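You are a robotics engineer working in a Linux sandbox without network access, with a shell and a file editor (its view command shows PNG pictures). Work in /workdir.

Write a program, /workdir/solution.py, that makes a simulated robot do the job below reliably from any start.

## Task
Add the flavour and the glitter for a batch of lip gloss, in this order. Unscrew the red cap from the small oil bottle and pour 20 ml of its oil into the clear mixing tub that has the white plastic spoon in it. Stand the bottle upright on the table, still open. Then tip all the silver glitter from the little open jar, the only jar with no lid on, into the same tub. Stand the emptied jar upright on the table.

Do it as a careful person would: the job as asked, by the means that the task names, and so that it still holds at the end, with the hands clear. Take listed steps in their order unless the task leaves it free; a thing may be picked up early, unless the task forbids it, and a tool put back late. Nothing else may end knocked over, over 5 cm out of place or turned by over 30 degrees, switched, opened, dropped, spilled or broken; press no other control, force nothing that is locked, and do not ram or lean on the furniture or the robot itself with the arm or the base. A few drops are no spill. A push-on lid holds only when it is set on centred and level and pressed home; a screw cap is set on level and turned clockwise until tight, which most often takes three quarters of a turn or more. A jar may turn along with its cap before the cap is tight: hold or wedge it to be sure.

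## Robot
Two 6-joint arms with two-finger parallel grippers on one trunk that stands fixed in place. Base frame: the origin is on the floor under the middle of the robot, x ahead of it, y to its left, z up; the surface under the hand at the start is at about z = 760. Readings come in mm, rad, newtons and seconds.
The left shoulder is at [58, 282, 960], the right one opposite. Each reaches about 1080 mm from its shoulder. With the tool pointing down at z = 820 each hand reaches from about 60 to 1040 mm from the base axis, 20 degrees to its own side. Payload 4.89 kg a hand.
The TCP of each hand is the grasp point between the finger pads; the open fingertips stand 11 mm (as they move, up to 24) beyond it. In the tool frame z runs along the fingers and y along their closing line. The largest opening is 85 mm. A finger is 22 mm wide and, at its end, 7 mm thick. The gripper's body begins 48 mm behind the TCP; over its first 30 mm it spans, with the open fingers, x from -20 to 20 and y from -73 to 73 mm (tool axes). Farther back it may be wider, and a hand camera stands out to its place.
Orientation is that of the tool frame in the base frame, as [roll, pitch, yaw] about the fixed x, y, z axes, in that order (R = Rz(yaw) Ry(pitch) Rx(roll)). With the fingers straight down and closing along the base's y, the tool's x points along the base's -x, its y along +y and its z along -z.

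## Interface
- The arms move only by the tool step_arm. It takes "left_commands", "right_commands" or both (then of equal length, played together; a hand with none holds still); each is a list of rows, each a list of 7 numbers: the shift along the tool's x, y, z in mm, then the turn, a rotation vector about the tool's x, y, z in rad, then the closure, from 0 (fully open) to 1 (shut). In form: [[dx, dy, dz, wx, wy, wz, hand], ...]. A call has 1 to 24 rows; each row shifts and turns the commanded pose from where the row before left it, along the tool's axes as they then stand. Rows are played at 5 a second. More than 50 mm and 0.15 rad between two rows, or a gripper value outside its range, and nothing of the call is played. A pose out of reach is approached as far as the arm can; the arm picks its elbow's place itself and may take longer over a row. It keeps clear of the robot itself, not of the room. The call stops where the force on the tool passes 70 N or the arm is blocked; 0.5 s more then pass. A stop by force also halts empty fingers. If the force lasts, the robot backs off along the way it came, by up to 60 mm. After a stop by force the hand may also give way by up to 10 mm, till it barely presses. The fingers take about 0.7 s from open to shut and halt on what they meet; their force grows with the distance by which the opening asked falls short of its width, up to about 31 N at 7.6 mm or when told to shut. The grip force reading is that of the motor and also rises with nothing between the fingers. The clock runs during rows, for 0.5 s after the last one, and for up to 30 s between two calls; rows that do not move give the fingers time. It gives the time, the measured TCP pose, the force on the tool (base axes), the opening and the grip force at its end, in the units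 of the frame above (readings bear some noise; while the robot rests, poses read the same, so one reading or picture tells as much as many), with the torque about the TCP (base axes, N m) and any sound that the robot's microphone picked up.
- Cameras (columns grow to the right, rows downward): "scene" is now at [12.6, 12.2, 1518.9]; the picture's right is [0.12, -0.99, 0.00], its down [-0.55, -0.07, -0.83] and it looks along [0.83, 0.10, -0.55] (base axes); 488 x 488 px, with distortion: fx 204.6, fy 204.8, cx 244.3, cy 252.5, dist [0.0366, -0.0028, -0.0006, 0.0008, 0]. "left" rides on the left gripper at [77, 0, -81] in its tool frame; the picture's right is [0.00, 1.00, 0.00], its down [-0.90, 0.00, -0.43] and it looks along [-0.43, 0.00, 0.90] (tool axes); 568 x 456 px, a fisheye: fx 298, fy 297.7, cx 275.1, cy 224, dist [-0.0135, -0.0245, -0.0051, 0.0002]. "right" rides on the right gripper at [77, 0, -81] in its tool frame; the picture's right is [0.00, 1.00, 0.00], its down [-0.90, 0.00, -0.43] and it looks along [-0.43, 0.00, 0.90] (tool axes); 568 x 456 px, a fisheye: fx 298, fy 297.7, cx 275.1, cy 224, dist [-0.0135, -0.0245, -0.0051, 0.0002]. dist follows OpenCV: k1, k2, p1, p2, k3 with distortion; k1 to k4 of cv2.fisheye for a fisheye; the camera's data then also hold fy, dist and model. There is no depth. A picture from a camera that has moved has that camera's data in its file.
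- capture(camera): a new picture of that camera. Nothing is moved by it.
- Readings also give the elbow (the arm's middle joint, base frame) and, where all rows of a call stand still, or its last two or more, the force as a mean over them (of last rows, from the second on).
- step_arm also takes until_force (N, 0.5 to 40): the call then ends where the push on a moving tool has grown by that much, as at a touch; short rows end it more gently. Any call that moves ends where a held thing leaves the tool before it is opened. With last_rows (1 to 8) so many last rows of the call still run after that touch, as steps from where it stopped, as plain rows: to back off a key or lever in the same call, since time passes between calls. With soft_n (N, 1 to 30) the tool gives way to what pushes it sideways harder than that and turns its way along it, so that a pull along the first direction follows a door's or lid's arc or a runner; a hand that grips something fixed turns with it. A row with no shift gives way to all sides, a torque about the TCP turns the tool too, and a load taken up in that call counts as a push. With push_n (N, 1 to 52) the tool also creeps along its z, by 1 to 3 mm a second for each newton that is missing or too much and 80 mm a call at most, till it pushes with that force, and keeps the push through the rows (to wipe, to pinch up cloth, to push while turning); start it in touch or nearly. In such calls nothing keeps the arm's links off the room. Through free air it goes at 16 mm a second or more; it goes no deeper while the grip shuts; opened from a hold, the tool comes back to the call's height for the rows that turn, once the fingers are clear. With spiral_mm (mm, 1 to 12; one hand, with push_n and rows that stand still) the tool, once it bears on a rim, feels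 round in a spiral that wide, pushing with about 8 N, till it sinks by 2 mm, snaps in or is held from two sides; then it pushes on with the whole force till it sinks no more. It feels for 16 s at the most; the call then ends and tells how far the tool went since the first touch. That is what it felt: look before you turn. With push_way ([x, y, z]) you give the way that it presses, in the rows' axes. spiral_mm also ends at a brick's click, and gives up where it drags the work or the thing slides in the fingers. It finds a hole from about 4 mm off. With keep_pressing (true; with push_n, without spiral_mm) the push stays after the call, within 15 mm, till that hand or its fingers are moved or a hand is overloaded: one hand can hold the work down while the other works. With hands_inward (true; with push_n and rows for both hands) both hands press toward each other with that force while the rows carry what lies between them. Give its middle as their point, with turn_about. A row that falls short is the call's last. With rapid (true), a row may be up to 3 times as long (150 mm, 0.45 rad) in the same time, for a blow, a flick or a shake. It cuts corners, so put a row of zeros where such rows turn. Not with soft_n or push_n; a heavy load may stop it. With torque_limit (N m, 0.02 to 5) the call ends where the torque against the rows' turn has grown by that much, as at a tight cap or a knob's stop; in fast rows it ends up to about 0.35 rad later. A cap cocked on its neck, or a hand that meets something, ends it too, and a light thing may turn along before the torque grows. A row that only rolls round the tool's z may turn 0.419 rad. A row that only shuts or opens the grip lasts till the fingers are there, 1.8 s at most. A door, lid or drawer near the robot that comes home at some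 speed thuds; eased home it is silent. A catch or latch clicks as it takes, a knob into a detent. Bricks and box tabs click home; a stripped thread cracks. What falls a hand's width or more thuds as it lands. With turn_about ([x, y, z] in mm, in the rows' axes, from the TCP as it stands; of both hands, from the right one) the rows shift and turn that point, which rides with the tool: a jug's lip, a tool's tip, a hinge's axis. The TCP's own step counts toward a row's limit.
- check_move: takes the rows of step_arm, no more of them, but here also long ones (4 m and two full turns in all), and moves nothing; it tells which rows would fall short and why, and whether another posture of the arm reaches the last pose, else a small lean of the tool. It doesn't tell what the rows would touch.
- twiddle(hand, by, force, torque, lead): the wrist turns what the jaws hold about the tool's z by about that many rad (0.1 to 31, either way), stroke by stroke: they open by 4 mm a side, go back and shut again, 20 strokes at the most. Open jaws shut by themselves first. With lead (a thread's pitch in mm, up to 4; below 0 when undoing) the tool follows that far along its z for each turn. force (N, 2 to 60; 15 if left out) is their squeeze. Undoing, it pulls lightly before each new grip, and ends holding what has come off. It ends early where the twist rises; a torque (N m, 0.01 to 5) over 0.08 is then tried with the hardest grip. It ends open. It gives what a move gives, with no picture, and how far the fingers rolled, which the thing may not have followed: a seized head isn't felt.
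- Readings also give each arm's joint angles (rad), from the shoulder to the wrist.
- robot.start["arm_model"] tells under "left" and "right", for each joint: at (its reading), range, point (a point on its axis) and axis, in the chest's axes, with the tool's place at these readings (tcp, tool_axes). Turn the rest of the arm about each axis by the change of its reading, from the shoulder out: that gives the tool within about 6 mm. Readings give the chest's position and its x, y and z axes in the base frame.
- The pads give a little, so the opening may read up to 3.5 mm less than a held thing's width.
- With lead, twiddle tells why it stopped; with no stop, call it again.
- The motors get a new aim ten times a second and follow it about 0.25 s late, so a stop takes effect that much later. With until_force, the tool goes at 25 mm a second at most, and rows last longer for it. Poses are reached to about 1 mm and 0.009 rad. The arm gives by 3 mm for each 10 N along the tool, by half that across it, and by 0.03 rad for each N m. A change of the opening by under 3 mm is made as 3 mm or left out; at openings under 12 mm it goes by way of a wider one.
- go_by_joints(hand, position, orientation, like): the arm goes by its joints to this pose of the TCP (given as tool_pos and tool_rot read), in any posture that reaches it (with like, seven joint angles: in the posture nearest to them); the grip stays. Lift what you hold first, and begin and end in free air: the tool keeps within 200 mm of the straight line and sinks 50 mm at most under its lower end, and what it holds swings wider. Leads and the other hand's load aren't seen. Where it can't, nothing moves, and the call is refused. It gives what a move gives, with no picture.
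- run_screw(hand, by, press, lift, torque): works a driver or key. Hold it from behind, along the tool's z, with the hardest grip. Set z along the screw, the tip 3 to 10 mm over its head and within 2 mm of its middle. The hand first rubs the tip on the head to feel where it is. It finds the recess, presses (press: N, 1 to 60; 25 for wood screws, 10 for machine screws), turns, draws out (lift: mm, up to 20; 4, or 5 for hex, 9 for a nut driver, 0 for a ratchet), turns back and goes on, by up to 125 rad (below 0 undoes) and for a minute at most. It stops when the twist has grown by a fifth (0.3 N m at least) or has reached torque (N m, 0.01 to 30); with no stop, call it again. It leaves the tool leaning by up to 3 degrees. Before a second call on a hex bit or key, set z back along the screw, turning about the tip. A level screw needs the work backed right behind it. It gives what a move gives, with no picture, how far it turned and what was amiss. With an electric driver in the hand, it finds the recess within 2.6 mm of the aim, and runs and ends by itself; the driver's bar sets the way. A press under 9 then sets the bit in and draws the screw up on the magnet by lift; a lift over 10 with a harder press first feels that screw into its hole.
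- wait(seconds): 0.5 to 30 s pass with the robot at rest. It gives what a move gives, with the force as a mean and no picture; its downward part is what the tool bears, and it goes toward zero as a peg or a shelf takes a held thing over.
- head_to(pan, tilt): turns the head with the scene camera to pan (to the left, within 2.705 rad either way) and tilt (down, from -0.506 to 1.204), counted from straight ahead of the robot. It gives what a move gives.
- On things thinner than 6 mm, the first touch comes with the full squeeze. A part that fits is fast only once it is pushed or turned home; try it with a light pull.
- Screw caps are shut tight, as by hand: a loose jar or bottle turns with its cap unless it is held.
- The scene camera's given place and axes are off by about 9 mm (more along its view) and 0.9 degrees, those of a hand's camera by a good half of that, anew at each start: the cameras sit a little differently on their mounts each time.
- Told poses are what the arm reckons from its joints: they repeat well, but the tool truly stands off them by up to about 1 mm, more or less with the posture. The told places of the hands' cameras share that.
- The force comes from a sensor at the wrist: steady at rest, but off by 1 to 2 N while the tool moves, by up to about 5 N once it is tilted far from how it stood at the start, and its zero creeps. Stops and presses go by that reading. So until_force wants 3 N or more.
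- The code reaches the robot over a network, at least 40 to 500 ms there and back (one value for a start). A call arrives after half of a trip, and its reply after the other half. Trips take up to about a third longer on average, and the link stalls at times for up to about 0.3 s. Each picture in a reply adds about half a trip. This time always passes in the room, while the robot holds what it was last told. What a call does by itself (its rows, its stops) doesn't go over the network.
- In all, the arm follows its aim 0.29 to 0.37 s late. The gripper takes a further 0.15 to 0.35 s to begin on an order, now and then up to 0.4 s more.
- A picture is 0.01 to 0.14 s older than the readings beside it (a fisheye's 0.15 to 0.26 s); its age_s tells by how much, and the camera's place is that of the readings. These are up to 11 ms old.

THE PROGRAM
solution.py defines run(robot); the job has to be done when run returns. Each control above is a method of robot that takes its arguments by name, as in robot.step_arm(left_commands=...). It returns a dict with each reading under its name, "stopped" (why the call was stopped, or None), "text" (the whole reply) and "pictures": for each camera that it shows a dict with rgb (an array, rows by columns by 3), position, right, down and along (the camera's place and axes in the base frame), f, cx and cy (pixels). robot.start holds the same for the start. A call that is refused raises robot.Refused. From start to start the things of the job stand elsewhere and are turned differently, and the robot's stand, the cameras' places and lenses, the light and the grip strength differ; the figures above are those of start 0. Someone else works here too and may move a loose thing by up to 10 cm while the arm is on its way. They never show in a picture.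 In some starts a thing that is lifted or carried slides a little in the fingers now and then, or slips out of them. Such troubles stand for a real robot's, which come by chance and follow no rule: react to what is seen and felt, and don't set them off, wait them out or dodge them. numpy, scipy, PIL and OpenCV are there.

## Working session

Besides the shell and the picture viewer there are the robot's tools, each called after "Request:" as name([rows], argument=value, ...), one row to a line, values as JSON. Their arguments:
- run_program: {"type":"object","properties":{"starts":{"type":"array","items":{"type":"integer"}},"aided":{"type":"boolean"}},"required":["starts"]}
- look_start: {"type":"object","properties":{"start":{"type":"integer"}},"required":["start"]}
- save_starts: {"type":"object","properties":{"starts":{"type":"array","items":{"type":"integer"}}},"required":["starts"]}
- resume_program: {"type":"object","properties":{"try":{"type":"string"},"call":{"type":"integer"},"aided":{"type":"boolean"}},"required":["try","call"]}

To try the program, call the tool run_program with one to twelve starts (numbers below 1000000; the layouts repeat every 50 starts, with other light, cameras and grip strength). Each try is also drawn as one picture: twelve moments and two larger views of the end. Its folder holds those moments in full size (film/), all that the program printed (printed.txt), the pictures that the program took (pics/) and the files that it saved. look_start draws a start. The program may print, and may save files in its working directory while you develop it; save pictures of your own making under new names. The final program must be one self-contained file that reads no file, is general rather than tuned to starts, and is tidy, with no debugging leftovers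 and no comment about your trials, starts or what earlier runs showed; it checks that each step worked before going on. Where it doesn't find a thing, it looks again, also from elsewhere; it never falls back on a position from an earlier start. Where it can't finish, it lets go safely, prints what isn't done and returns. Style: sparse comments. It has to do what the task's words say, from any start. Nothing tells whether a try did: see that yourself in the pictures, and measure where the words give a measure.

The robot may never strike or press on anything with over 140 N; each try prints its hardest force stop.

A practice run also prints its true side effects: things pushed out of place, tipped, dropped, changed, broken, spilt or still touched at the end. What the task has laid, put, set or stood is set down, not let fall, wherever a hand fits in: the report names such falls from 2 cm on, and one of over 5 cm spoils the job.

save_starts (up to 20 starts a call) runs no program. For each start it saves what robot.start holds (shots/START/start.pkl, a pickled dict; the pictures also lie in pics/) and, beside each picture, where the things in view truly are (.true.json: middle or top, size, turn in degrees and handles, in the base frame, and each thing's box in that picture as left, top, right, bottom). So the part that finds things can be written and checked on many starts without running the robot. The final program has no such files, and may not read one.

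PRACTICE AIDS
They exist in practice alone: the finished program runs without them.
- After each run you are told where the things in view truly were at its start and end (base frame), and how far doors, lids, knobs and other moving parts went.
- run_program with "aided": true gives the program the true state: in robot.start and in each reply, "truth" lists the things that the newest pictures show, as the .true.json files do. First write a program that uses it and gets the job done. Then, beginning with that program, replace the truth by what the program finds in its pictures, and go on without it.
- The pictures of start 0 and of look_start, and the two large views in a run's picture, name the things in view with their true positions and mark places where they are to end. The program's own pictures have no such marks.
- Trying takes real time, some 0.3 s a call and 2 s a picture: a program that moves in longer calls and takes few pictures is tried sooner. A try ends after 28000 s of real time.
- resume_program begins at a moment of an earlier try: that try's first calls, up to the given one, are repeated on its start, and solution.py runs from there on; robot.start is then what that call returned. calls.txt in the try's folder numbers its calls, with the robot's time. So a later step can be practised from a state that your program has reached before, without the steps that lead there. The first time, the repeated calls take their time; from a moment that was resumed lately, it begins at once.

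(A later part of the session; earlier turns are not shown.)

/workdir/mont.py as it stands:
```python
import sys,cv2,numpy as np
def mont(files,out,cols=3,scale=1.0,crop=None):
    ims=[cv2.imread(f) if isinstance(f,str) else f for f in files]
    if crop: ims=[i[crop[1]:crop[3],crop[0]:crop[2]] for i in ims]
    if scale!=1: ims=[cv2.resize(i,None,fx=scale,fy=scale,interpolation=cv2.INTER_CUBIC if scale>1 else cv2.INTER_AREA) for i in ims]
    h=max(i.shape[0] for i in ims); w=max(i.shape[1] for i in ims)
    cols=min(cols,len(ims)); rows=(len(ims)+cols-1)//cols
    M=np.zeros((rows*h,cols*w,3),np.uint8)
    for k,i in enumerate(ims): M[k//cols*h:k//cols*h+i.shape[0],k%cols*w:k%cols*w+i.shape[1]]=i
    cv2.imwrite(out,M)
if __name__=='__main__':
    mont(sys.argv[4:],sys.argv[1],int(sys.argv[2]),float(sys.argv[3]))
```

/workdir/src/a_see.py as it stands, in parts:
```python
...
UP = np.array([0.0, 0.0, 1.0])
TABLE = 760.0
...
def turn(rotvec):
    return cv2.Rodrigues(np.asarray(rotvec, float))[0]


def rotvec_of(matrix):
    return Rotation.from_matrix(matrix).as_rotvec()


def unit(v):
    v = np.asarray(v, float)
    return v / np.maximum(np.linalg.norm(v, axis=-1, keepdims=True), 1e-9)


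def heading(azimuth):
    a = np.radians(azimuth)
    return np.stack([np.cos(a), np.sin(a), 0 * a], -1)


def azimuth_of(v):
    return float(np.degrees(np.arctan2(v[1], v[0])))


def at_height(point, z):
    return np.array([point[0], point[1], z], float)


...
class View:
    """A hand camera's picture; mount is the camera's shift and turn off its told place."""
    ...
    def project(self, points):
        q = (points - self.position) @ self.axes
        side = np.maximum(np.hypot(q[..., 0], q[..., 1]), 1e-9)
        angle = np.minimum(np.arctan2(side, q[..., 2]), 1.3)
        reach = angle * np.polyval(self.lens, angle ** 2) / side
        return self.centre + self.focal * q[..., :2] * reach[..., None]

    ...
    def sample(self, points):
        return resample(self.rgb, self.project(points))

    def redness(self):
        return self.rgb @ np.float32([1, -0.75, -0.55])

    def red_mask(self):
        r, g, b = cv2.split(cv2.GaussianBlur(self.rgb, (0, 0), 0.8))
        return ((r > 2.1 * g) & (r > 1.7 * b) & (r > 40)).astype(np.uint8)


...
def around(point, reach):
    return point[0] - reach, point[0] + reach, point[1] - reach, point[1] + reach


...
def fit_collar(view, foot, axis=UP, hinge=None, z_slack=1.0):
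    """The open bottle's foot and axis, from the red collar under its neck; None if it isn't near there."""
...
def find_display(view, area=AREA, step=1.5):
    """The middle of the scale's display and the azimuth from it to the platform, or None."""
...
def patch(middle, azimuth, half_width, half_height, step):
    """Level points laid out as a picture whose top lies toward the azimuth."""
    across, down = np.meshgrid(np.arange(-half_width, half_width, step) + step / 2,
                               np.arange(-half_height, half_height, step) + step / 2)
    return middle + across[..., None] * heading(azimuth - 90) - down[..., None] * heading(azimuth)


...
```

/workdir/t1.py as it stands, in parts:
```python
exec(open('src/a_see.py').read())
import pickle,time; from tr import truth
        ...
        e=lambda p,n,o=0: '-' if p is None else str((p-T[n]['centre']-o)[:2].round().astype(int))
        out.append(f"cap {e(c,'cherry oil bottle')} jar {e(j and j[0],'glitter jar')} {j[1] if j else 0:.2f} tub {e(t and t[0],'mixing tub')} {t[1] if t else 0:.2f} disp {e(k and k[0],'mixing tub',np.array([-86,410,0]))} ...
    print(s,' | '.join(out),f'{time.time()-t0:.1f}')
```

View /tmp/m.png

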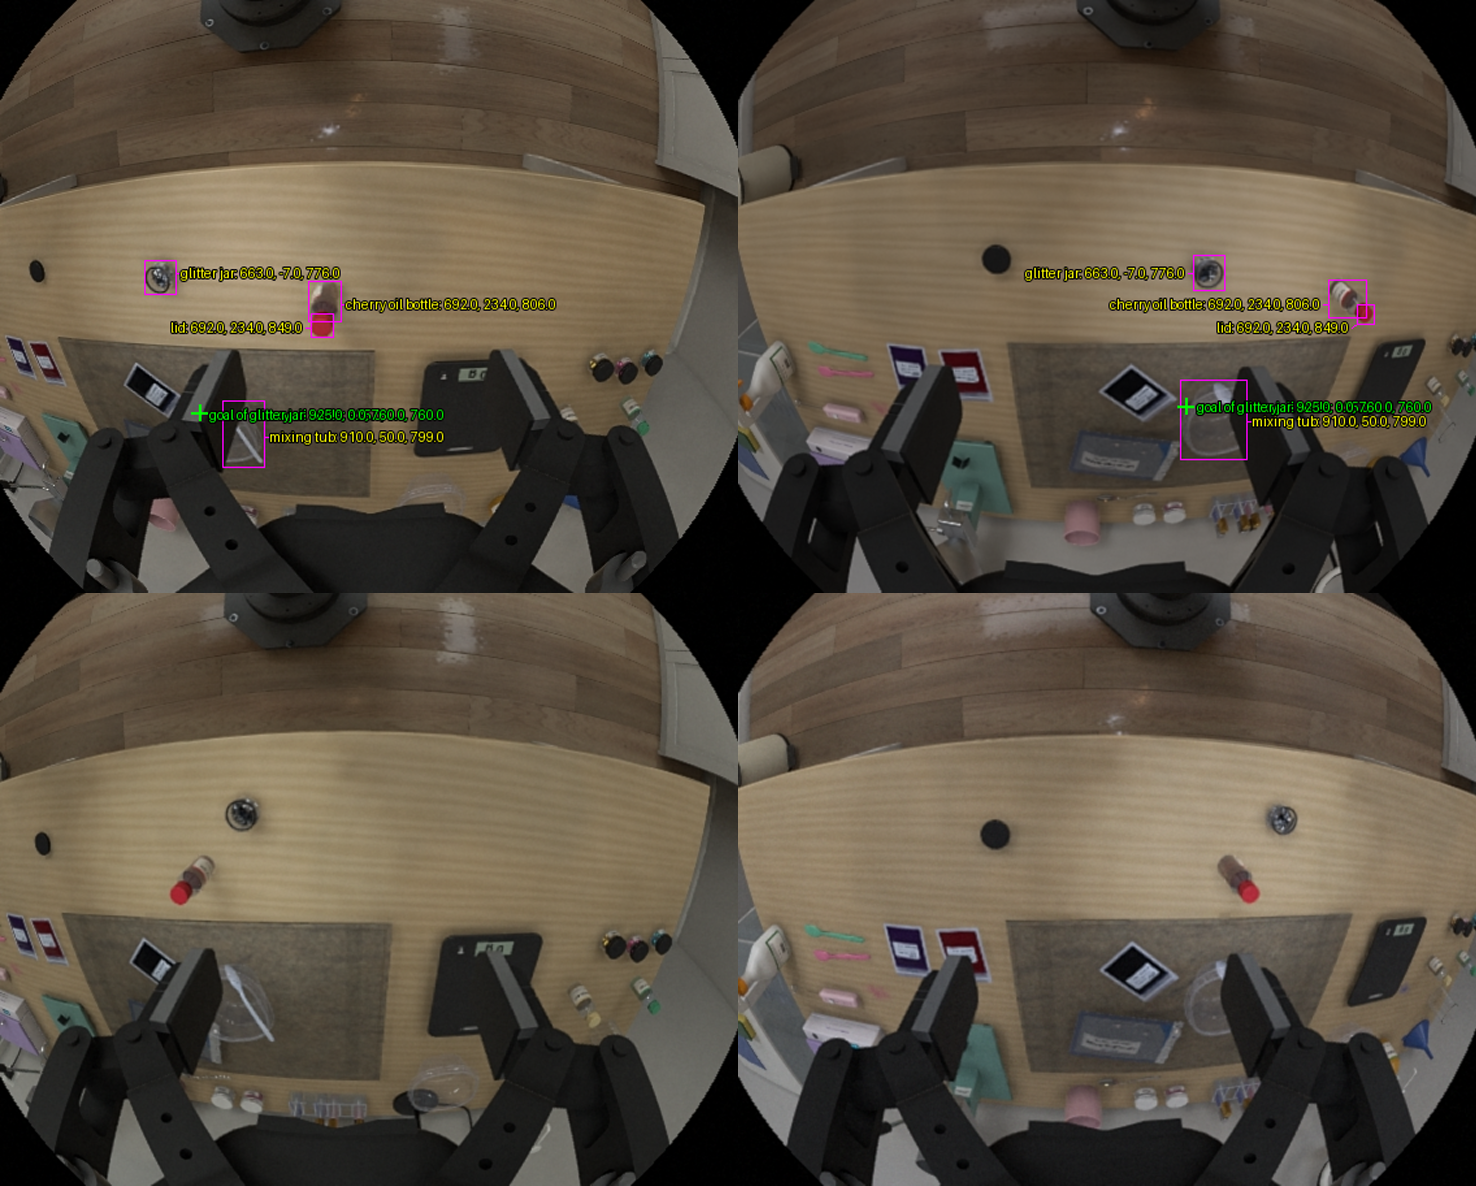

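```bash
cd /workdir && cat > t2.py <<'E'
exec(open('src/a_see.py').read())
import pickle,glob; from mont import mont
np.set_printoptions(precision=1,suppress=True,linewidth=200)
Z=np.zeros(6); ims=[]
fs=[f'runs/010_start0/d{k}_scale.pkl' for k in range(11)]+[f'runs/008_start0/d{k}_scale.pkl' for k in (0,5)]+['runs/009_start0/d0_scale.pkl']
for f in fs:
    try: d=pickle.load(open(f,'rb'))
    except Exception as e: print(f,e); continue
    v=View(d['pic'],Z); k=find_display(v,around([824,460],80),0.75)
    t=[x for x in d['truth'] if x['name']=='cherry oil bottle'][0]
    c=fit_collar(v,at_height(t['centre'],778))
    print(f,k,t['centre'],c and c[0])
    if k: ims.append(v.sample(patch(*k,32,14,0.2))[...,::-1].clip(0,255).astype(np.uint8))
ims.append(cv2.resize(d['pic']['rgb'][...,::-1],None,fx=0.3,fy=0.3))
mont(ims,'/tmp/m.png',4)
E
python3 t2.py; ls runs/010_start0/pics | head -5; cat runs/010_start0/pics/$(ls runs/010_start0/pics | grep json | head -1)
```

```text
runs/010_start0/d0_scale.pkl (array([831. , 457.6, 778. ]), 0.0) [921.0, 461.0, 824.0] None
runs/010_start0/d1_scale.pkl (array([831.4, 456.9, 778. ]), 0.0) [917.0, 460.0, 824.0] None
runs/010_start0/d2_scale.pkl (array([831.4, 457.6, 778. ]), 0.0) [917.0, 460.0, 824.0] None
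runs/010_start0/d3_scale.pkl (array([831. , 457.6, 778. ]), 0.0) [916.0, 460.0, 824.0] None
runs/010_start0/d4_scale.pkl (array([830.6, 458. , 778. ]), 0.0) [920.0, 460.0, 824.0] None
runs/010_start0/d5_scale.pkl (array([831.4, 457.6, 778. ]), 0.0) [921.0, 460.0, 824.0] None
runs/010_start0/d6_scale.pkl (array([831., 458., 778.]), 0.0) [920.0, 460.0, 824.0] None
runs/010_start0/d7_scale.pkl (array([831. , 457.6, 778. ]), 0.0) [912.0, 461.0, 824.0] None
runs/010_start0/d8_scale.pkl (array([831. , 457.6, 778. ]), 0.0) [913.0, 461.0, 824.0] None
runs/010_start0/d9_scale.pkl (array([831. , 458.4, 778. ]), 0.0) [920.0, 460.0, 824.0] None
runs/010_start0/d10_scale.pkl (array([831. , 457.6, 778. ]), 0.0) [921.0, 460.0, 824.0] None
runs/008_start0/d0_scale.pkl (array([831. , 457.6, 778. ]), 0.0) [919.0, 460.0, 824.0] None
runs/008_start0/d5_scale.pkl (array([831.4, 457.6, 778. ]), 0.0) [908.0, 461.0, 824.0] None
runs/009_start0/d0_scale.pkl (array([831.4, 457.6, 778. ]), 0.0) [895.0, 446.0, 796.0] None
000_left.json
000_left.png
000_right.json
000_right.png
000_scene.json
{"position": [467.2, 278.3, 1220.9], "right": [0.0007, 1.0, 0.0], "down": [0.9023, -0.0006, 0.4311], "along": [0.4311, -0.0003, -0.9023], "f": 298.0, "cx": 275.1, "cy": 224.0, "fy": 297.7, "dist": [-0.0135, -0.0245, -0.0051, 0.0002], "model": "fisheye", "age_s": 0.191}
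```

View /tmp/m.png

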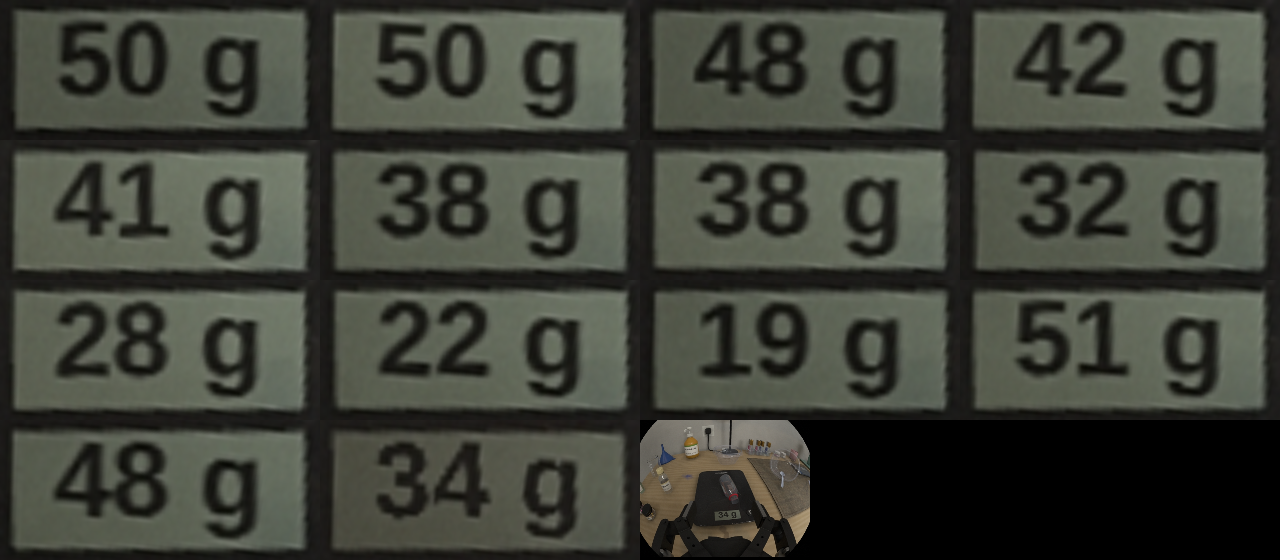

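```bash
cd /workdir && cat > t3.py <<'E'
exec(open('src/a_see.py').read())
import pickle,glob; from mont import mont
np.set_printoptions(precision=1,suppress=True,linewidth=200)
Z=np.zeros(6); ims=[]
for f in ['runs/010_start0/d0_scale.pkl','runs/010_start0/d7_scale.pkl','runs/008_start0/d0_own.pkl','runs/008_start0/d0_air.pkl','runs/005_start0/b0.pkl','runs/005_start0/b2.pkl','runs/005_start0/b4.pkl','runs/005_start0/b5.pkl']:
    d=pickle.load(open(f,'rb'))
    v=View(d['pic'],Z)
    t=[x for x in d['truth'] if x['name']=='cherry oil bottle'][0]
    c=np.array(t['centre'])+[0,0,32]; p=v.project(c); s=298/np.linalg.norm(c-v.position); print(f,c,p,s)
    im=cv2.getRectSubPix(d['pic']['rgb'][...,::-1].copy(),(int(60*s),int(60*s)),tuple(map(float,p)))
    m=cv2.getRectSubPix(v.red_mask()*255,(int(60*s),int(60*s)),tuple(map(float,p)))
    r=cv2.getRectSubPix((v.redness()*2+100).clip(0,255).astype(np.uint8),(int(60*s),int(60*s)),tuple(map(float,p)))
    ims+=[cv2.resize(i if i.ndim==3 else cv2.cvtColor(i,cv2.COLOR_GRAY2BGR),(240,240),interpolation=cv2.INTER_CUBIC) for i in (im,m,r)]
mont(ims,'/tmp/m.png',6)
E
python3 t3.py
```

```text
runs/010_start0/d0_scale.pkl [921. 461. 856.] [273.9 153.2] 1.368824309660089
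runs/010_start0/d7_scale.pkl [912. 461. 856.] [276.9 156.2] 1.433577300578504
runs/008_start0/d0_own.pkl [919. 460. 857.] [277.1 256.9] 3.5776578414361695
runs/008_start0/d0_air.pkl [650. 151. 984.] [271.7  26.5] 2.0361737946201575
runs/005_start0/b0.pkl [692. 234. 838.] [274.8 182.5] 2.0110274320267023
runs/005_start0/b2.pkl [692. 235. 838.] [274.6 256.7] 3.5436813006564414
runs/005_start0/b4.pkl [620. 140. 839.] [276.5 198.5] 1.384076222960119
runs/005_start0/b5.pkl [620. 140. 839.] [276.8 239.3] 1.8514242223791262
```

View /tmp/m.png

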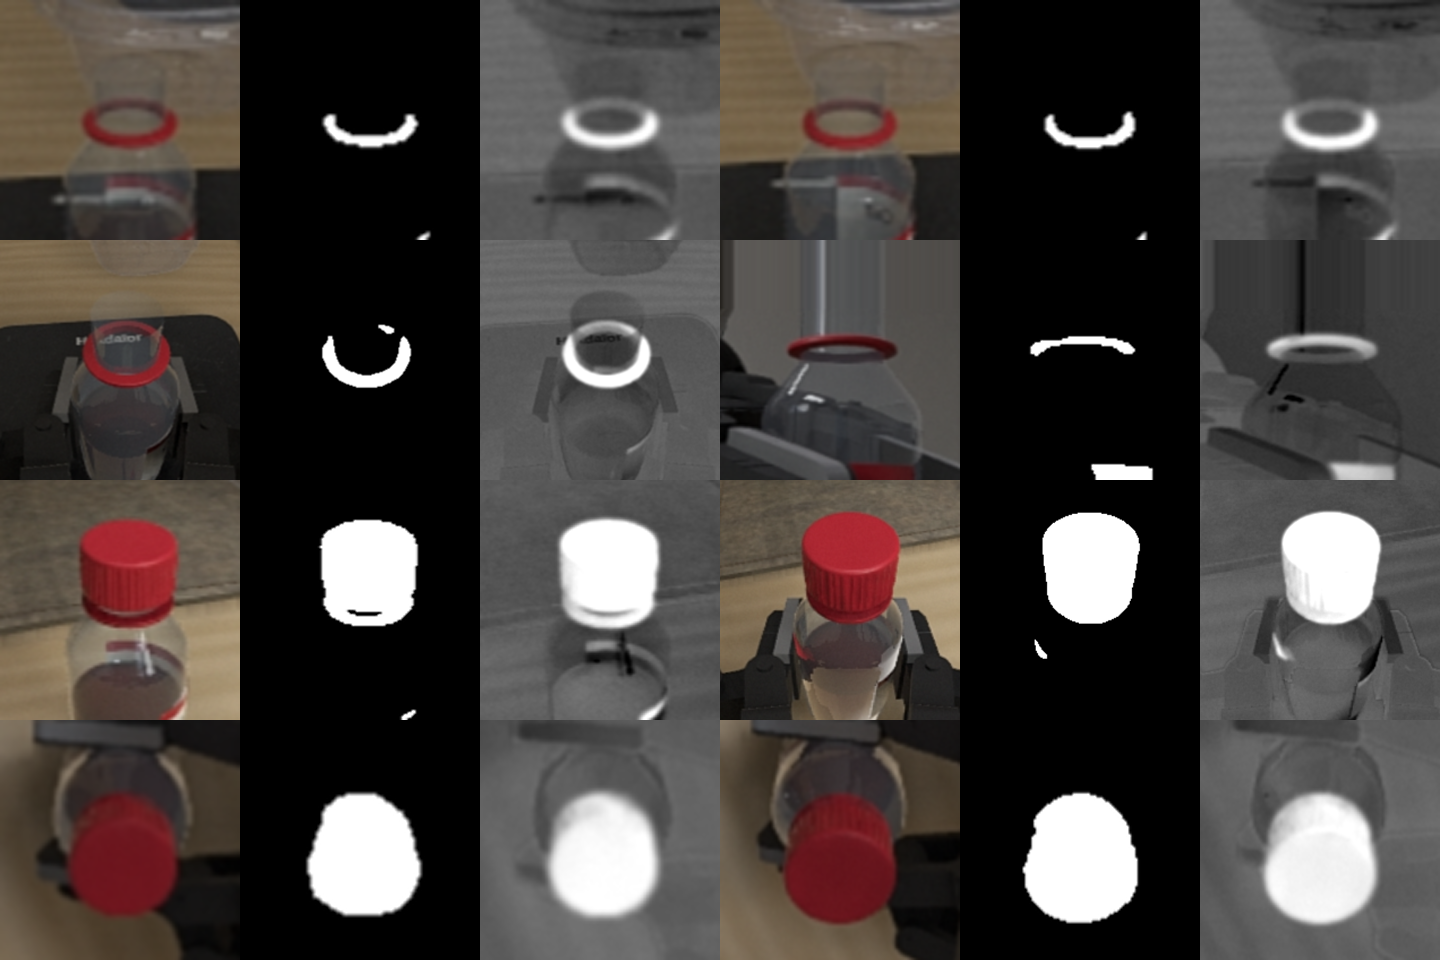

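```bash
cd /workdir && grep -h STOP runs/*/printed.txt | sort | uniq -c | cut -c1-300; python3 -c "
import pickle
d=pickle.load(open('shots/3/start.pkl','rb'))
for k,v in d.items():
    if k not in('pictures','text'): print(k,str(v)[:900])
"; grep -h "joints" runs/010_start0/printed.txt; head -30 runs/010_start0/calls.txt | cut -c1-150
```

```text
      1 STOP step_arm stopped in row 21 (right hand): the force on the tool changed by as much as was asked (hand on the other arm); the commanded pose now lies on the row's line, as far along as the tool got
      3 STOP step_arm stopped in row 3 (left hand): the force on the tool changed by as much as was asked; the commanded pose now lies on the row's line, as far along as the tool got
      7 STOP step_arm stopped in row 3 (left hand): the held thing left the tool; the commanded pose is now the measured one
      2 STOP step_arm stopped in row 3 (right hand): the force on the tool changed by as much as was asked; the commanded pose now lies on the row's line, as far along as the tool got
      5 STOP step_arm stopped in row 4 (left hand): the force on the tool changed by as much as was asked; the commanded pose now lies on the row's line, as far along as the tool got
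      4 STOP step_arm stopped in row 4 (left hand): the held thing left the tool; the commanded pose is now the measured one
      2 STOP step_arm stopped in row 4 (right hand): the force on the tool changed by as much as was asked; the commanded pose now lies on the row's line, as far along as the tool got
      2 STOP step_arm stopped in row 6 (right hand): the force on the tool changed by as much as was asked; the commanded pose now lies on the row's line, as far along as the tool got
stopped None
time 0.0
left_tool_pos [519.3, 407.1, 1195.1]
left_tool_rot [-3.141, 0.0, -3.141]
left_force [0.0, 0.0, 0.0]
left_wrist_torque [0.0, 0.0, 0.0]
left_grip_width 85.1
left_grip_force 0.0
left_joint angles [-0.269, -0.115, 0.0, 1.545, 1.429, 1.571, -0.269]
left_elbow [14.9, 400.0, 1381.8]
right_tool_pos [540.7, -148.0, 1141.5]
right_tool_rot [3.142, 0.0, 3.141]
right_force [0.0, 0.0, 0.0]
right_wrist_torque [0.0, 0.0, 0.0]
right_grip_width 85.1
right_grip_force 0.0
right_joint angles [0.271, 0.103, 0.0, 1.464, 1.569, 1.571, 0.271]
right_elbow [100.0, -402.0, 1382.8]
chest position [0.1, 0.1, 959.9]
chest axes [[1.0, -0.0002, 0.0], [0.0002, 1.0, 0.0], [0.0, 0.0, 1.0]]
head pan, tilt [0.031, 0.684]
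arm_model {'left': {'at': [-0.26808, -0.11467, 0.0, 1.54479, 1.4296, 1.57062, -0.26808], 'range': [[-2.96706, 2.96706], [-1.65806, 1.95477], [0.0, 0.0], [0.03491, 2.86234], [-1.15192, 4.76475], [-2.96706, 2.96706], [-3.05433, 3.05433]], 'point': [[60.0, 420.0, 0.0], [96.5, 286.9, 0.0], [96.5, 286.9, 0.0], [14.9, 400.4, 422.2], [389.2, 503.1, 477.2], [422.8, 380.7, 477.2], [519.2, 407.1, 377.1]], 'axis': [[0.0, 0.0, -1.0], [-0.2648, 0.9643, 0.0], [0.0, 0.0, 0.0], [-0.2648, 0.9643, 0.0], [0.2648, -0.9643, 0.0], [0.9643, 0.2648, -0.0005], [0.0004, 0.0003, 1.0]], 'slides': [False, False, False, False, False, False, False], 'tcp': [519.2, 407.1, 235.1], 'tool_axes': [[-1.0, 0.0001, 0.0004], [0.0001, 1.0, -0.0003], [-0.0004, -0.0003, -1.0]]}, 'right': {'at': [0.26965, 0.1035, 0.0, 1.46485, 1.56835, 1.57045, 0.27018], 'range': [[-2.96706, 2.96706], [-1.65806, 1.95477], [0.0, 0.0], [0.03491, 2.86234], [-1
joints left [626.8, 251.4, 1026.1] [-0.077, 0.056, 0.0, 2.03, 0.201, -1.246, -0.101] 4.1
joints right [650.3, -200.1, 999.9] [-0.168, 0.243, 0.0, 1.967, 0.374, -0.724, -0.202] 90.5
1 4.1 s go_by_joints
2 6.0 s step_arm
3 7.5 s step_arm
4 9.4 s step_arm
5 10.8 s step_arm
6 12.7 s step_arm
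7 14.0 s step_arm
8 15.1 s step_arm
9 17.4 s step_arm
10 18.9 s step_arm
11 20.6 s step_arm
12 22.5 s step_arm
13 24.2 s step_arm
14 27.3 s step_arm
15 28.8 s step_arm
16 31.9 s step_arm
17 33.6 s step_arm
18 36.7 s step_arm
19 38.2 s step_arm
20 41.3 s step_arm
21 42.8 s step_arm
22 45.8 s step_arm
23 47.3 s step_arm
24 50.4 s step_arm
25 52.1 s step_arm
26 55.2 s step_arm
27 56.5 s step_arm
28 59.6 s step_arm
29 61.1 s step_arm
30 64.2 s step_arm
```

```bash
cd /workdir && python3 mont.py /tmp/m.png 3 0.9 runs/010_start0/g0.png runs/010_start0/g1.png runs/010_start0/g2.png runs/010_start0/h105.png runs/010_start0/h120.png runs/010_start0/h135.png
```

```text
(no output)
```

View /tmp/m.png

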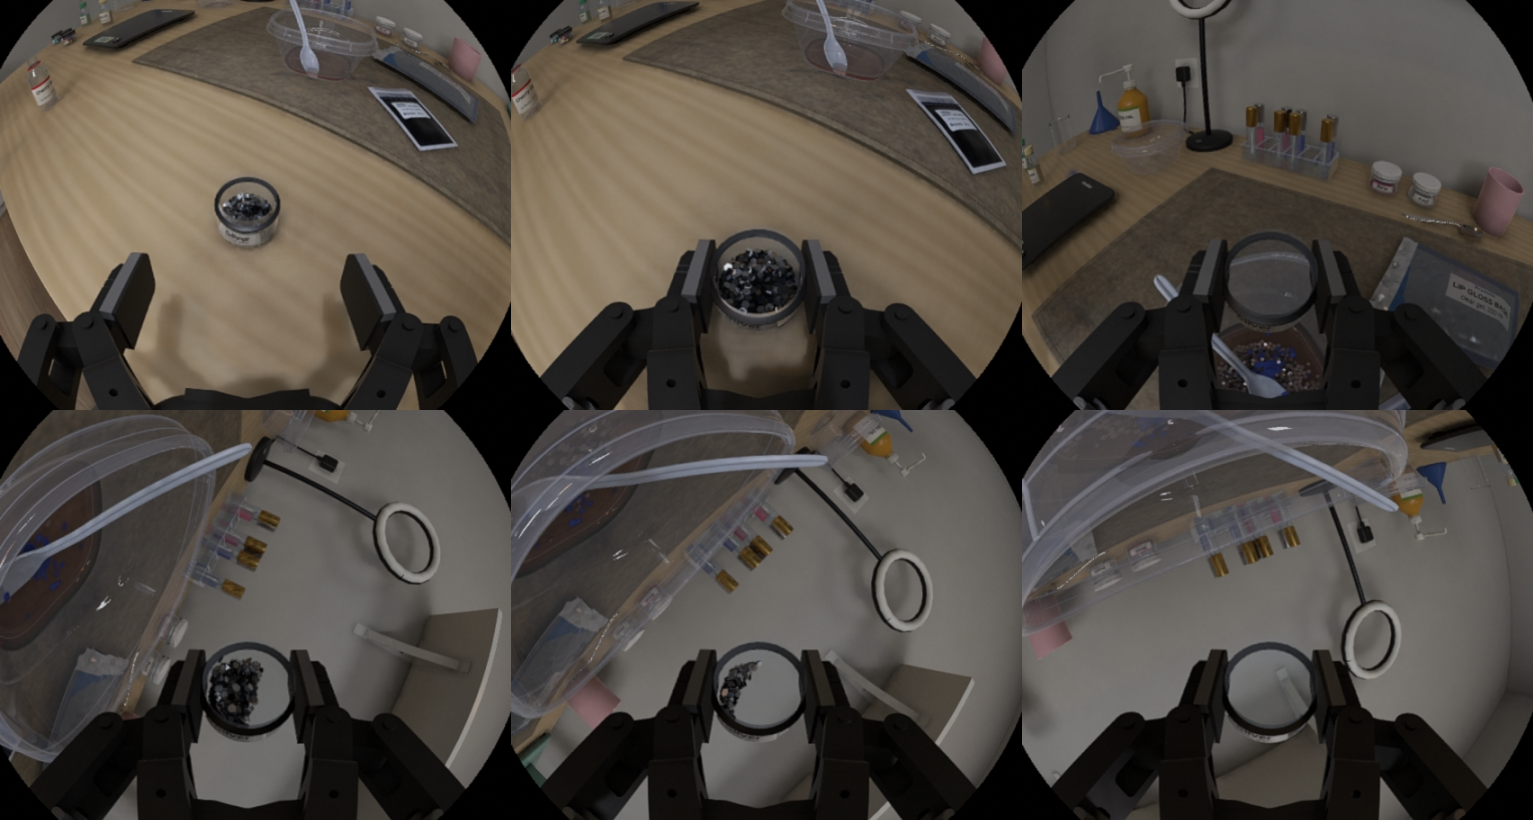

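```bash
cd /workdir && grep -c "left the tool" runs/*/printed.txt; grep -B4 -A3 "left the tool" runs/*/printed.txt | cut -c1-230 | head -50
```

```text
runs/004_start0/printed.txt:0
runs/005_start0/printed.txt:0
runs/006_start0/printed.txt:0
runs/007_start0/printed.txt:0
runs/008_start0/printed.txt:0
runs/009_start0/printed.txt:11
runs/010_start0/printed.txt:0
runs/009_start0/printed.txt-grip left 85.1 0.0
runs/009_start0/printed.txt-move left [787.  472.3 858.7] err [ 0.4  0.6 -5.2] [0.002 0.025 0.005] [-0.417, 0.616, 0.0, 1.763, 0.469, -1.089, -0.161] [5.4, 5.8, -3.7] [] 376.6
runs/009_start0/printed.txt-d0 [895.0, 446.0, 796.0]
runs/009_start0/printed.txt-grip left 0.0 20.6
runs/009_start0/printed.txt:STOP step_arm stopped in row 3 (left hand): the held thing left the tool; the commanded pose is now the measured one
runs/009_start0/printed.txt-move left [895.5 445.8 886.9] err [  0.5  -0.2 -36.1] [0.002 0.021 0.005] [-0.298, 0.764, 0.0, 1.379, 0.251, -1.201, -0.119] [4.6, 5.6, -4.9] [] 381.8
runs/009_start0/printed.txt-tilt 85 20 84.91709184543183 90
runs/009_start0/printed.txt-move left [920.6 462.  829.1] err [0.6 2.  6.6] [-0.001 -0.016 -0.002] [-0.311, 0.899, 0.0, 1.314, 0.346, -1.197, -0.117] [3.9, 8.5, 15.5] [] 423.9
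runs/009_start0/printed.txt-grip left 85.1 0.0
runs/009_start0/printed.txt-move left [786.8 468.9 859. ] err [ 0.2 -2.8 -4.9] [ 0.007  0.036 -0.004] [-0.408, 0.613, 0.0, 1.765, 0.471, -1.103, -0.162] [4.6, 4.9, -4.2] [] 428.9
runs/009_start0/printed.txt-d1 [891.0, 432.0, 796.0]
runs/009_start0/printed.txt-grip left 0.0 21.0
runs/009_start0/printed.txt:STOP step_arm stopped in row 3 (left hand): the held thing left the tool; the commanded pose is now the measured one
runs/009_start0/printed.txt-move left [891.3 432.3 887.3] err [  0.3   0.3 -35.7] [0.003 0.019 0.004] [-0.278, 0.754, 0.0, 1.4, 0.264, -1.225, -0.119] [4.4, 4.6, -3.3] [] 434.4
runs/009_start0/printed.txt-tilt 87 4 87.12673227394068 90
runs/009_start0/printed.txt-grip left 84.8 0.1
runs/009_start0/printed.txt-d2 [874.0, 404.0, 796.0]
runs/009_start0/printed.txt-grip left 0.0 20.7
runs/009_start0/printed.txt:STOP step_arm stopped in row 4 (left hand): the held thing left the tool; the commanded pose is now the measured one
runs/009_start0/printed.txt-move left [873.9 404.1 893.2] err [ -0.1   0.1 -29.8] [0.    0.019 0.003] [-0.239, 0.709, 0.0, 1.468, 0.291, -1.26, -0.099] [4.7, 5.1, -3.7] [] 469.7
runs/009_start0/printed.txt-tilt 87 20 86.98596071934816 90
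runs/009_start0/printed.txt-grip left 85.1 0.0
runs/009_start0/printed.txt-d3 [877.0, 407.0, 796.0]
runs/009_start0/printed.txt-grip left 0.0 21.1
runs/009_start0/printed.txt:STOP step_arm stopped in row 3 (left hand): the held thing left the tool; the commanded pose is now the measured one
runs/009_start0/printed.txt-move left [876.8 406.  887. ] err [ -0.2  -1.  -36. ] [0.001 0.021 0.004] [-0.241, 0.723, 0.0, 1.464, 0.305, -1.258, -0.098] [4.6, 5.1, -4.1] [] 520.8
runs/009_start0/printed.txt-tilt 89 20 88.86962025257809 90
runs/009_start0/printed.txt-grip left 84.8 0.1
runs/009_start0/printed.txt-d4 [878.0, 409.0, 796.0]
runs/009_start0/printed.txt-grip left 0.0 21.1
runs/009_start0/printed.txt:STOP step_arm stopped in row 3 (left hand): the held thing left the tool; the commanded pose is now the measured one
runs/009_start0/printed.txt-move left [878.  408.8 887.2] err [  0.   -0.2 -35.8] [-0.002  0.019  0.003] [-0.246, 0.724, 0.0, 1.456, 0.293, -1.251, -0.101] [4.8, 5.8, -4.2] [] 571.2
runs/009_start0/printed.txt-tilt 91 20 91.12958565469594 90
runs/009_start0/printed.txt-grip left 84.8 0.1
runs/009_start0/printed.txt-d5 [875.0, 407.0, 795.0]
runs/009_start0/printed.txt-grip left 0.0 21.1
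runs/009_start0/printed.txt:STOP step_arm stopped in row 3 (left hand): the held thing left the tool; the commanded pose is now the measured one
runs/009_start0/printed.txt-move left [875.2 407.7 881. ] err [  0.2   0.7 -42. ] [-0.004  0.02   0.003] [-0.246, 0.728, 0.0, 1.468, 0.309, -1.25, -0.105] [4.4, 5.5, -4.3] [] 624.1
runs/009_start0/printed.txt-tilt 93 20 93.15941251006797 90
runs/009_start0/printed.txt-grip left 85.1 0.1
runs/009_start0/printed.txt-d6 [872.0, 407.0, 795.0]
runs/009_start0/printed.txt-grip left 0.0 21.4
runs/009_start0/printed.txt:STOP step_arm stopped in row 3 (left hand): the held thing left the tool; the commanded pose is now the measured one
runs/009_start0/printed.txt-move left [871.9 407.8 882.2] err [ -0.1   0.8 -40.8] [-0.004  0.019  0.002] [-0.244, 0.721, 0.0, 1.48, 0.314, -1.257, -0.101] [4.8, 5.4, -4.0] [] 677.3
runs/009_start0/printed.txt-tilt 95 20 95.01895020187638 90
runs/009_start0/printed.txt-grip left 84.8 0.0
runs/009_start0/printed.txt-d7 [872.0, 404.0, 796.0]
runs/009_start0/printed.txt-grip left 0.0 21.4
runs/009_start0/printed.txt:STOP step_arm stopped in row 4 (left hand): the held thing left the tool; the commanded pose is now the measured one
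runs/009_start0/printed.txt-move left [873.  403.2 909.5] err [  1.   -0.8 -13.5] [0.002 0.02  0.004] [-0.239, 0.684, 0.0, 1.461, 0.258, -1.258, -0.096] [4.4, 5.6, -4.2] [] 729.1
```

```bash
cd /workdir && cat > src/b_move.py <<'E'


# ---------------------------------------------------------------- moving

# Joint angles, without the fixed third one, with the hand's camera above and below the fingers.
SIDE_POSTURE = (0.0, 0.8, 1.5, 0.4, -1.2, 0.0)
TOP_POSTURE = (0.1, 0.4, 1.5, 1.9, 1.57, 0.0)
JOINTS = [0, 1, 3, 4, 5, 6]
OPEN, SHUT = 0.0, 1.0
TRAVEL_HEIGHT = TABLE + 170


class Trouble(Exception):
    """A step could not be done."""


class Slipped(Trouble):
    """The held thing has left the fingers."""


def frame(azimuth, pitch, camera_above=True):
    """Tool axes with the fingers pointing to the azimuth, by the pitch below level."""
    p = np.radians(pitch)
    z = heading(azimuth) * np.cos(p) - UP * np.sin(p)
    x = (heading(azimuth) * np.sin(p) + UP * np.cos(p)) * (1 if camera_above else -1)
    return np.column_stack([x, np.cross(z, x), z])


def rolled(axes, angle):
    return axes @ turn([0, 0, angle])


def aimed_at(target, distance, axes):
    return target - distance * axes[:, 2], axes


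def hand_balls(opening):
    """Balls that cover the hand: x, y, z in the tool frame, and radius."""
    finger, tip = opening / 2 + 4, 10 - opening / 8
    side = np.array([[0, finger, tip, 12], [0, (finger + 50) / 2, -28, 16], [0, 50, -62, 22],
                     [-38, 15, -101, 22], [82, 15, -101, 23]])
    middle = [[0, 0, -65, 24], [0, 0, -110, 39], [0, 0, -160, 42], [0, 0, -210, 45], [0, 0, -270, 62]]
    return np.vstack([side, side * [1, -1, 1, 1], middle])


def clearance(poses, balls, obstacles):
    """The least gap between the balls at these poses and upright cylinders (middle of the top, radius)."""
    centres = np.array([position + balls[:, :3] @ axes.T for position, axes in poses])
    gaps = [np.maximum(np.hypot(centres[..., 0] - top[0], centres[..., 1] - top[1]) - radius,
                       centres[..., 2] - top[2]) - balls[:, 3] for top, radius in obstacles]
    return float(np.min(gaps))


class Arm:
    """The kinematics of one arm."""

    def __init__(self, model, chest):
        self.rest = np.array(model["at"])[JOINTS]
        self.limits = np.array(model["range"])[JOINTS] + [0.06, -0.06]
        self.points = np.array(model["point"])[JOINTS] + chest
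        self.axes = unit(np.array(model["axis"])[JOINTS])
        self.tcp = np.array(model["tcp"]) + chest
        self.tool_axes = turn(rotvec_of(np.array(model["tool_axes"]).T))

    def azimuth_to(self, point):
        return azimuth_of(point - self.points[0])

    def forward(self, angles):
        rotation, shift, points, axes = np.eye(3), np.zeros(3), [], []
        for point, axis, change in zip(self.points, self.axes, angles - self.rest):
            points.append(rotation @ point + shift)
            axes.append(rotation @ axis)
            own = turn(axis * change)
            shift, rotation = shift + rotation @ (point - own @ point), rotation @ own
        return rotation @ self.tcp + shift, rotation @ self.tool_axes, np.array(points), np.array(axes)

    def solve(self, pose, angles):
        """Joint angles near the given ones that reach the pose well clear of limits and lock-ups, or None."""
        angles = np.array(angles, float)
        for _ in range(30):
            position, tool_axes, points, axes = self.forward(angles)
            error = np.r_[(pose[0] - position) / 300, rotvec_of(pose[1] @ tool_axes.T)]
            if np.linalg.norm(error) < 2e-3:
                inside = np.all((self.limits[:, 0] < angles) & (angles < self.limits[:, 1]))
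                return angles if inside and angles[2] > 0.3 and abs(np.sin(angles[4])) > 0.3 else None
            jacobian = np.r_[np.cross(axes, position - points).T / 300, axes.T]
            change = jacobian.T @ np.linalg.solve(jacobian @ jacobian.T + 1e-4 * np.eye(6), error)
            angles += change * min(1, 0.5 / np.abs(change).max())
        return None

    def reaches(self, poses, angles):
        """Whether the arm can pass through the poses in the posture of these angles."""
        bend = np.sign(angles[4])
        for pose in poses:
            angles = self.solve(pose, angles)
            if angles is None or np.sign(angles[4]) != bend:
                return False
        return True


class Hand:
    """One arm with its gripper and camera. The readings are shared with the other hand."""

    def __init__(self, robot, readings, side):
        self.robot, self.readings, self.side = robot, readings, side
        self.arm = Arm(readings["arm_model"][side], np.array(readings["chest position"]))
        self.closure = OPEN
        self.mount = np.zeros(6)
        self.held = None

    @property
    def position(self):
        return np.array(self.readings[self.side + "_tool_pos"])

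    @property
    def axes(self):
        return Rotation.from_euler("xyz", self.readings[self.side + "_tool_rot"]).as_matrix()

    @property
    def angles(self):
        return np.array(self.readings[self.side + "_joint angles"])[JOINTS]

    @property
    def width(self):
        return self.readings[self.side + "_grip_width"]

    def call(self, name, **arguments):
        try:
            reply = getattr(self.robot, name)(**arguments)
        except self.robot.Refused as refusal:
            raise Trouble(f"the {self.side} arm refused a move: {refusal}") from None
        self.readings.update(reply)
        if self.held and self.closure == SHUT and self.width < self.held.width - 8:
            thing, self.held = self.held, None
            raise Slipped(f"the {thing.name} slipped out of the fingers")
        return reply

    def look(self):
        return View(self.robot.capture(camera=self.side)["pictures"][self.side], self.mount)

    def wait(self, seconds):
        self.call("wait", seconds=seconds)

    def play(self, rows, **options):
        """Plays rows; tells whether the touch asked for with until_force ended them."""
        for first in range(0, len(rows), 24):
            commands = {self.side + "_commands": np.array(rows[first:first + 24], float).tolist()}
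            stopped = self.call("step_arm", **commands, **options)["stopped"]
            if stopped and "until_force" in options:
                return True
            if stopped:
                raise Trouble(f"the {self.side} arm was stopped: {stopped}")
        return False

    def follow(self, poses, step=45.0, spin=0.14, **options):
        position, axes, rows = self.position, self.axes, []
        for goal, goal_axes in poses:
            shift, rotvec = goal - position, rotvec_of(axes.T @ goal_axes)
            count = int(max(np.linalg.norm(shift) / step, np.linalg.norm(rotvec) / spin)) + 1
            rows += [[*shift @ axes @ turn(rotvec * k / count) / count, *rotvec / count, self.closure]
                     for k in range(count)]
            position, axes = goal, goal_axes
        touched = self.play(rows, **options)
        if not touched and np.linalg.norm(self.position - position) > 15:
            raise Trouble(f"the {self.side} arm fell short of its goal")
        return touched

    def move(self, position, axes=None, **options):
        return self.follow([(position, self.axes if axes is None else axes)], **options)

    def travel(self, position, axes, height=TRAVEL_HEIGHT):
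        """Goes up, over everything on the table, and down."""
        poses = [(position, axes)]
        if position[2] < height:
            poses.insert(0, (at_height(position, height), axes))
        if self.position[2] < height - 5:
            poses.insert(0, (at_height(self.position, height), self.axes))
        self.follow(poses)

    def grip(self, closure):
        self.closure = closure
        self.play([[0, 0, 0, 0, 0, 0, closure]])

    def change_posture(self, pose, posture):
        angles = self.arm.solve(pose, posture)
        if angles is None:
            raise Trouble(f"the {self.side} arm can't take up its working posture")
        self.call("go_by_joints", hand=self.side, position=pose[0].tolist(), like=np.insert(angles, 2, 0).tolist(),
                  orientation=Rotation.from_matrix(pose[1]).as_euler("xyz").tolist())
E
cat > t4.py <<'E'
exec(open('src/a_see.py').read()+open('src/b_move.py').read())
import pickle,time
np.set_printoptions(precision=2,suppress=True,linewidth=200)
d=pickle.load(open('shots/0/start.pkl','rb'))
L=Arm(d['arm_model']['left'],np.array([0,0,960.]));R=Arm(d['arm_model']['right'],np.array([0,0,960.]))
for T in ([860,-50],[860,50],[960,-50],[960,50],[1050,120]):
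    T=np.array([*T,920.])
    print('tub',T,'az',R.azimuth_to(T),L.azimuth_to(T))
    for da in (-30,-15,0,15,30):
        F=frame(R.azimuth_to(T)+da,8); q=R.solve((T,F),SIDE_POSTURE)
        F=frame(L.azimuth_to(T)+da,17); ql=L.solve((T,F),SIDE_POSTURE)
        print(da,q,ql)
print('look poses')
for A,n in ((L,'L'),(R,'R')):
  for C in ([514,336],[902,286],[801,-38],[597,-127],[530,-65],[660,200],[660,100],[660,300]):
    C=np.array([*C,856.]); out=''
    for pitch in (60,70,80,90):
        F=frame(A.azimuth_to(C),pitch,False)
        out+=' %d:%s'%(pitch,A.reaches([aimed_at(C,110,rolled(F,a)) for a in (0,1.4,0,-1.4)],TOP_POSTURE))
    print(n,C,out,A.solve(aimed_at(C,110,frame(A.azimuth_to(C),70,False)),TOP_POSTURE))
E
python3 t4.py
```

```text
tub [860. -50. 920.] az 24.82054133548908 -30.43423575344341
-30 [ 0.41  0.9   1.12  0.29 -2.07  0.08] [ 0.19  1.11  0.63 -0.27 -0.76 -0.33]
-15 [ 0.32  0.83  1.26  0.38 -1.72  0.02] [ 0.26  0.98  0.89 -0.05 -1.06 -0.17]
0 [ 0.22  0.8   1.31  0.4  -1.36 -0.03] [ 0.34  0.93  0.96  0.03 -1.39 -0.06]
15 [ 0.13  0.83  1.25  0.35 -1.01 -0.09] [ 0.43  0.96  0.91  0.   -1.72  0.05]
30 [ 0.06  0.92  1.09  0.22 -0.69 -0.17] [ 0.51  1.07  0.7  -0.13 -2.05  0.16]
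tub [860.  50. 920.] az 30.43423575344341 -24.82054133548908
-30 [ 0.51  1.02  0.88  0.17 -2.07  0.08] [ 0.07  0.96  0.93 -0.13 -0.74 -0.34]
-15 [ 0.43  0.94  1.05  0.28 -1.73  0.02] [ 0.14  0.85  1.12  0.06 -1.04 -0.18]
0 [ 0.34  0.91  1.11  0.3  -1.38 -0.03] [ 0.23  0.82  1.19  0.13 -1.37 -0.06]
15 [ 0.25  0.94  1.04  0.25 -1.03 -0.08] [ 0.32  0.84  1.14  0.11 -1.71  0.04]
30 [ 0.18  1.04  0.85  0.1  -0.71 -0.16] [ 0.41  0.93  0.98  0.   -2.04  0.16]
tub [960. -50. 920.] az 22.34810834790941 -27.57456395969438
-30 [ 0.37  1.18  0.57  0.02 -2.07  0.08] None
-15 [ 0.29  1.06  0.81  0.16 -1.73  0.02] None
0 [ 0.21  1.03  0.87  0.19 -1.39 -0.03] None
15 [ 0.13  1.07  0.79  0.13 -1.05 -0.08] None
30 [ 0.06  1.2   0.52 -0.05 -0.73 -0.16] None
tub [960.  50. 920.] az 27.57456395969438 -22.34810834790941
-30 None None
-15 [ 0.39  1.23  0.47 -0.01 -1.74  0.02] [ 0.13  1.13  0.58 -0.2  -1.07 -0.17]
0 [ 0.31  1.18  0.58  0.04 -1.4  -0.02] [ 0.21  1.08  0.69 -0.11 -1.4  -0.05]
15 [ 0.23  1.24  0.46 -0.04 -1.06 -0.08] [ 0.29  1.12  0.61 -0.15 -1.73  0.05]
30 None None
tub [1050.  120.  920.] az 28.61045966596522 -16.85839876773828
-30 None None
-15 None None
0 None None
15 None None
30 None None
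look poses
L [514. 336. 856.]  60:True 70:True 80:True 90:True [-0.22 -0.26  2.41  2.48  1.44 -0.38]
L [902. 286. 856.]  60:True 70:True 80:True 90:True [-0.03  0.66  1.28  2.29  1.51 -0.17]
L [801. -38. 856.]  60:True 70:True 80:True 90:True [ 0.37  0.7   1.21  2.26  1.51 -0.17]
L [ 597. -127.  856.]  60:True 70:True 80:True 90:True [ 0.59  0.47  1.59  2.41  1.5  -0.2 ]
L [530. -65. 856.]  60:True 70:True 80:True 90:True [ 0.56  0.28  1.87  2.49  1.49 -0.23]
L [660. 200. 856.]  60:True 70:True 80:True 90:True [ 0.09  0.2   1.98  2.51  1.48 -0.25]
L [660. 100. 856.]  60:True 70:True 80:True 90:True [ 0.25  0.29  1.86  2.49  1.49 -0.23]
L [660. 300. 856.]  60:True 70:True 80:True 90:True [-0.08  0.14  2.05  2.53  1.48 -0.26]
R [514. 336. 856.]  60:True 70:True 80:True 90:False [ 0.85  0.73  1.16  2.24  1.51 -0.17]
R [902. 286. 856.]  60:False 70:False 80:False 90:False None
R [801. -38. 856.]  60:True 70:True 80:True 90:True [ 0.29  0.62  1.36  2.32  1.51 -0.18]
R [ 597. -127.  856.]  60:True 70:True 80:True 90:True [ 0.22  0.14  2.05  2.53  1.48 -0.26]
R [530. -65. 856.]  60:True 70:True 80:True 90:True [ 0.36  0.09  2.11  2.53  1.47 -0.27]
R [660. 200. 856.]  60:True 70:True 80:True 90:True [ 0.62  0.68  1.24  2.27  1.51 -0.17]
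R [660. 100. 856.]  60:True 70:True 80:True 90:True [ 0.51  0.53  1.5   2.37  1.5  -0.19]
R [660. 300. 856.]  60:True 70:True 80:True 90:False [ 0.71  0.88  0.89  2.12  1.51 -0.15]
```

```bash
cd /workdir && cat > t5.py <<'E'
# digit cells from saved scale pictures
exec(open('src/a_see.py').read())
import pickle; from mont import mont
Z=np.zeros(6)
fs=[(f'runs/010_start0/d{k}_scale.pkl',n) for k,n in enumerate([50,50,48,42,41,38,38,32,28,22,19])]+[('runs/008_start0/d0_scale.pkl',51),('runs/008_start0/d5_scale.pkl',48),('runs/009_start0/d0_scale.pkl',34)]
cells={}
for f,n in fs:
    d=pickle.load(open(f,'rb')); v=View(d['pic'],Z); m,az=find_display(v,around([824,460],80),0.75)
    g=v.sample(patch(m,az,26,10,0.25))[...,1]; ink=1-g/np.percentile(g,75)
    col=(ink>0.4).any(0); e=np.flatnonzero(np.diff(col.astype(int)))*0.25-26
    row=(ink[:,:110]>0.4).any(1); r=np.flatnonzero(np.diff(row.astype(int)))*0.25-10
    print(n,e,r)
E
python3 t5.py; df -h /workdir | tail -1; du -sh runs
```

```text
50 [-20.5  -10.25  -9.     1.25   8.75  19.25] [-10.   5.]
50 [-21.   -10.5   -9.25   0.75   8.5   18.75] [-9.5  5.5]
48 [-21.5    1.     8.25  18.75] [-9.75  5.25]
42 [-21.5   -9.75  -9.5    1.     8.25  18.75] [-10.   5.]
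41 [-21.25  -9.5   -8.25   1.5    8.75  19.5 ] [-9.75  5.25]
38 [-20.75 -10.25  -9.     1.5    8.75  19.25] [-9.5  5.5]
38 [-20.75 -10.25  -9.     1.5    8.75  19.25] [-9.75  5.25]
32 [-20.75 -10.25  -9.     1.5    8.75  19.25] [-9.75  5.25]
28 [-21.   -10.5   -9.25   1.25   8.5   19.  ] [-10.     5.25]
22 [-20.5 -10.   -9.    1.5   9.   19.5] [-10.   5.]
19 [-20.   -10.    -9.     1.25   8.75  19.25] [-9.75  5.25]
51 [-21.   -10.25  -8.75   1.5    8.75  19.25] [5.]
48 [-21.5    1.25   8.5   19.  ] [-9.75  5.25]
34 [-21.   -10.5   -9.5    1.75   8.5   19.  ] [-9.75  5.5 ]
/dev/vda        252G  1.7G   80G   3% /
220M	runs
```

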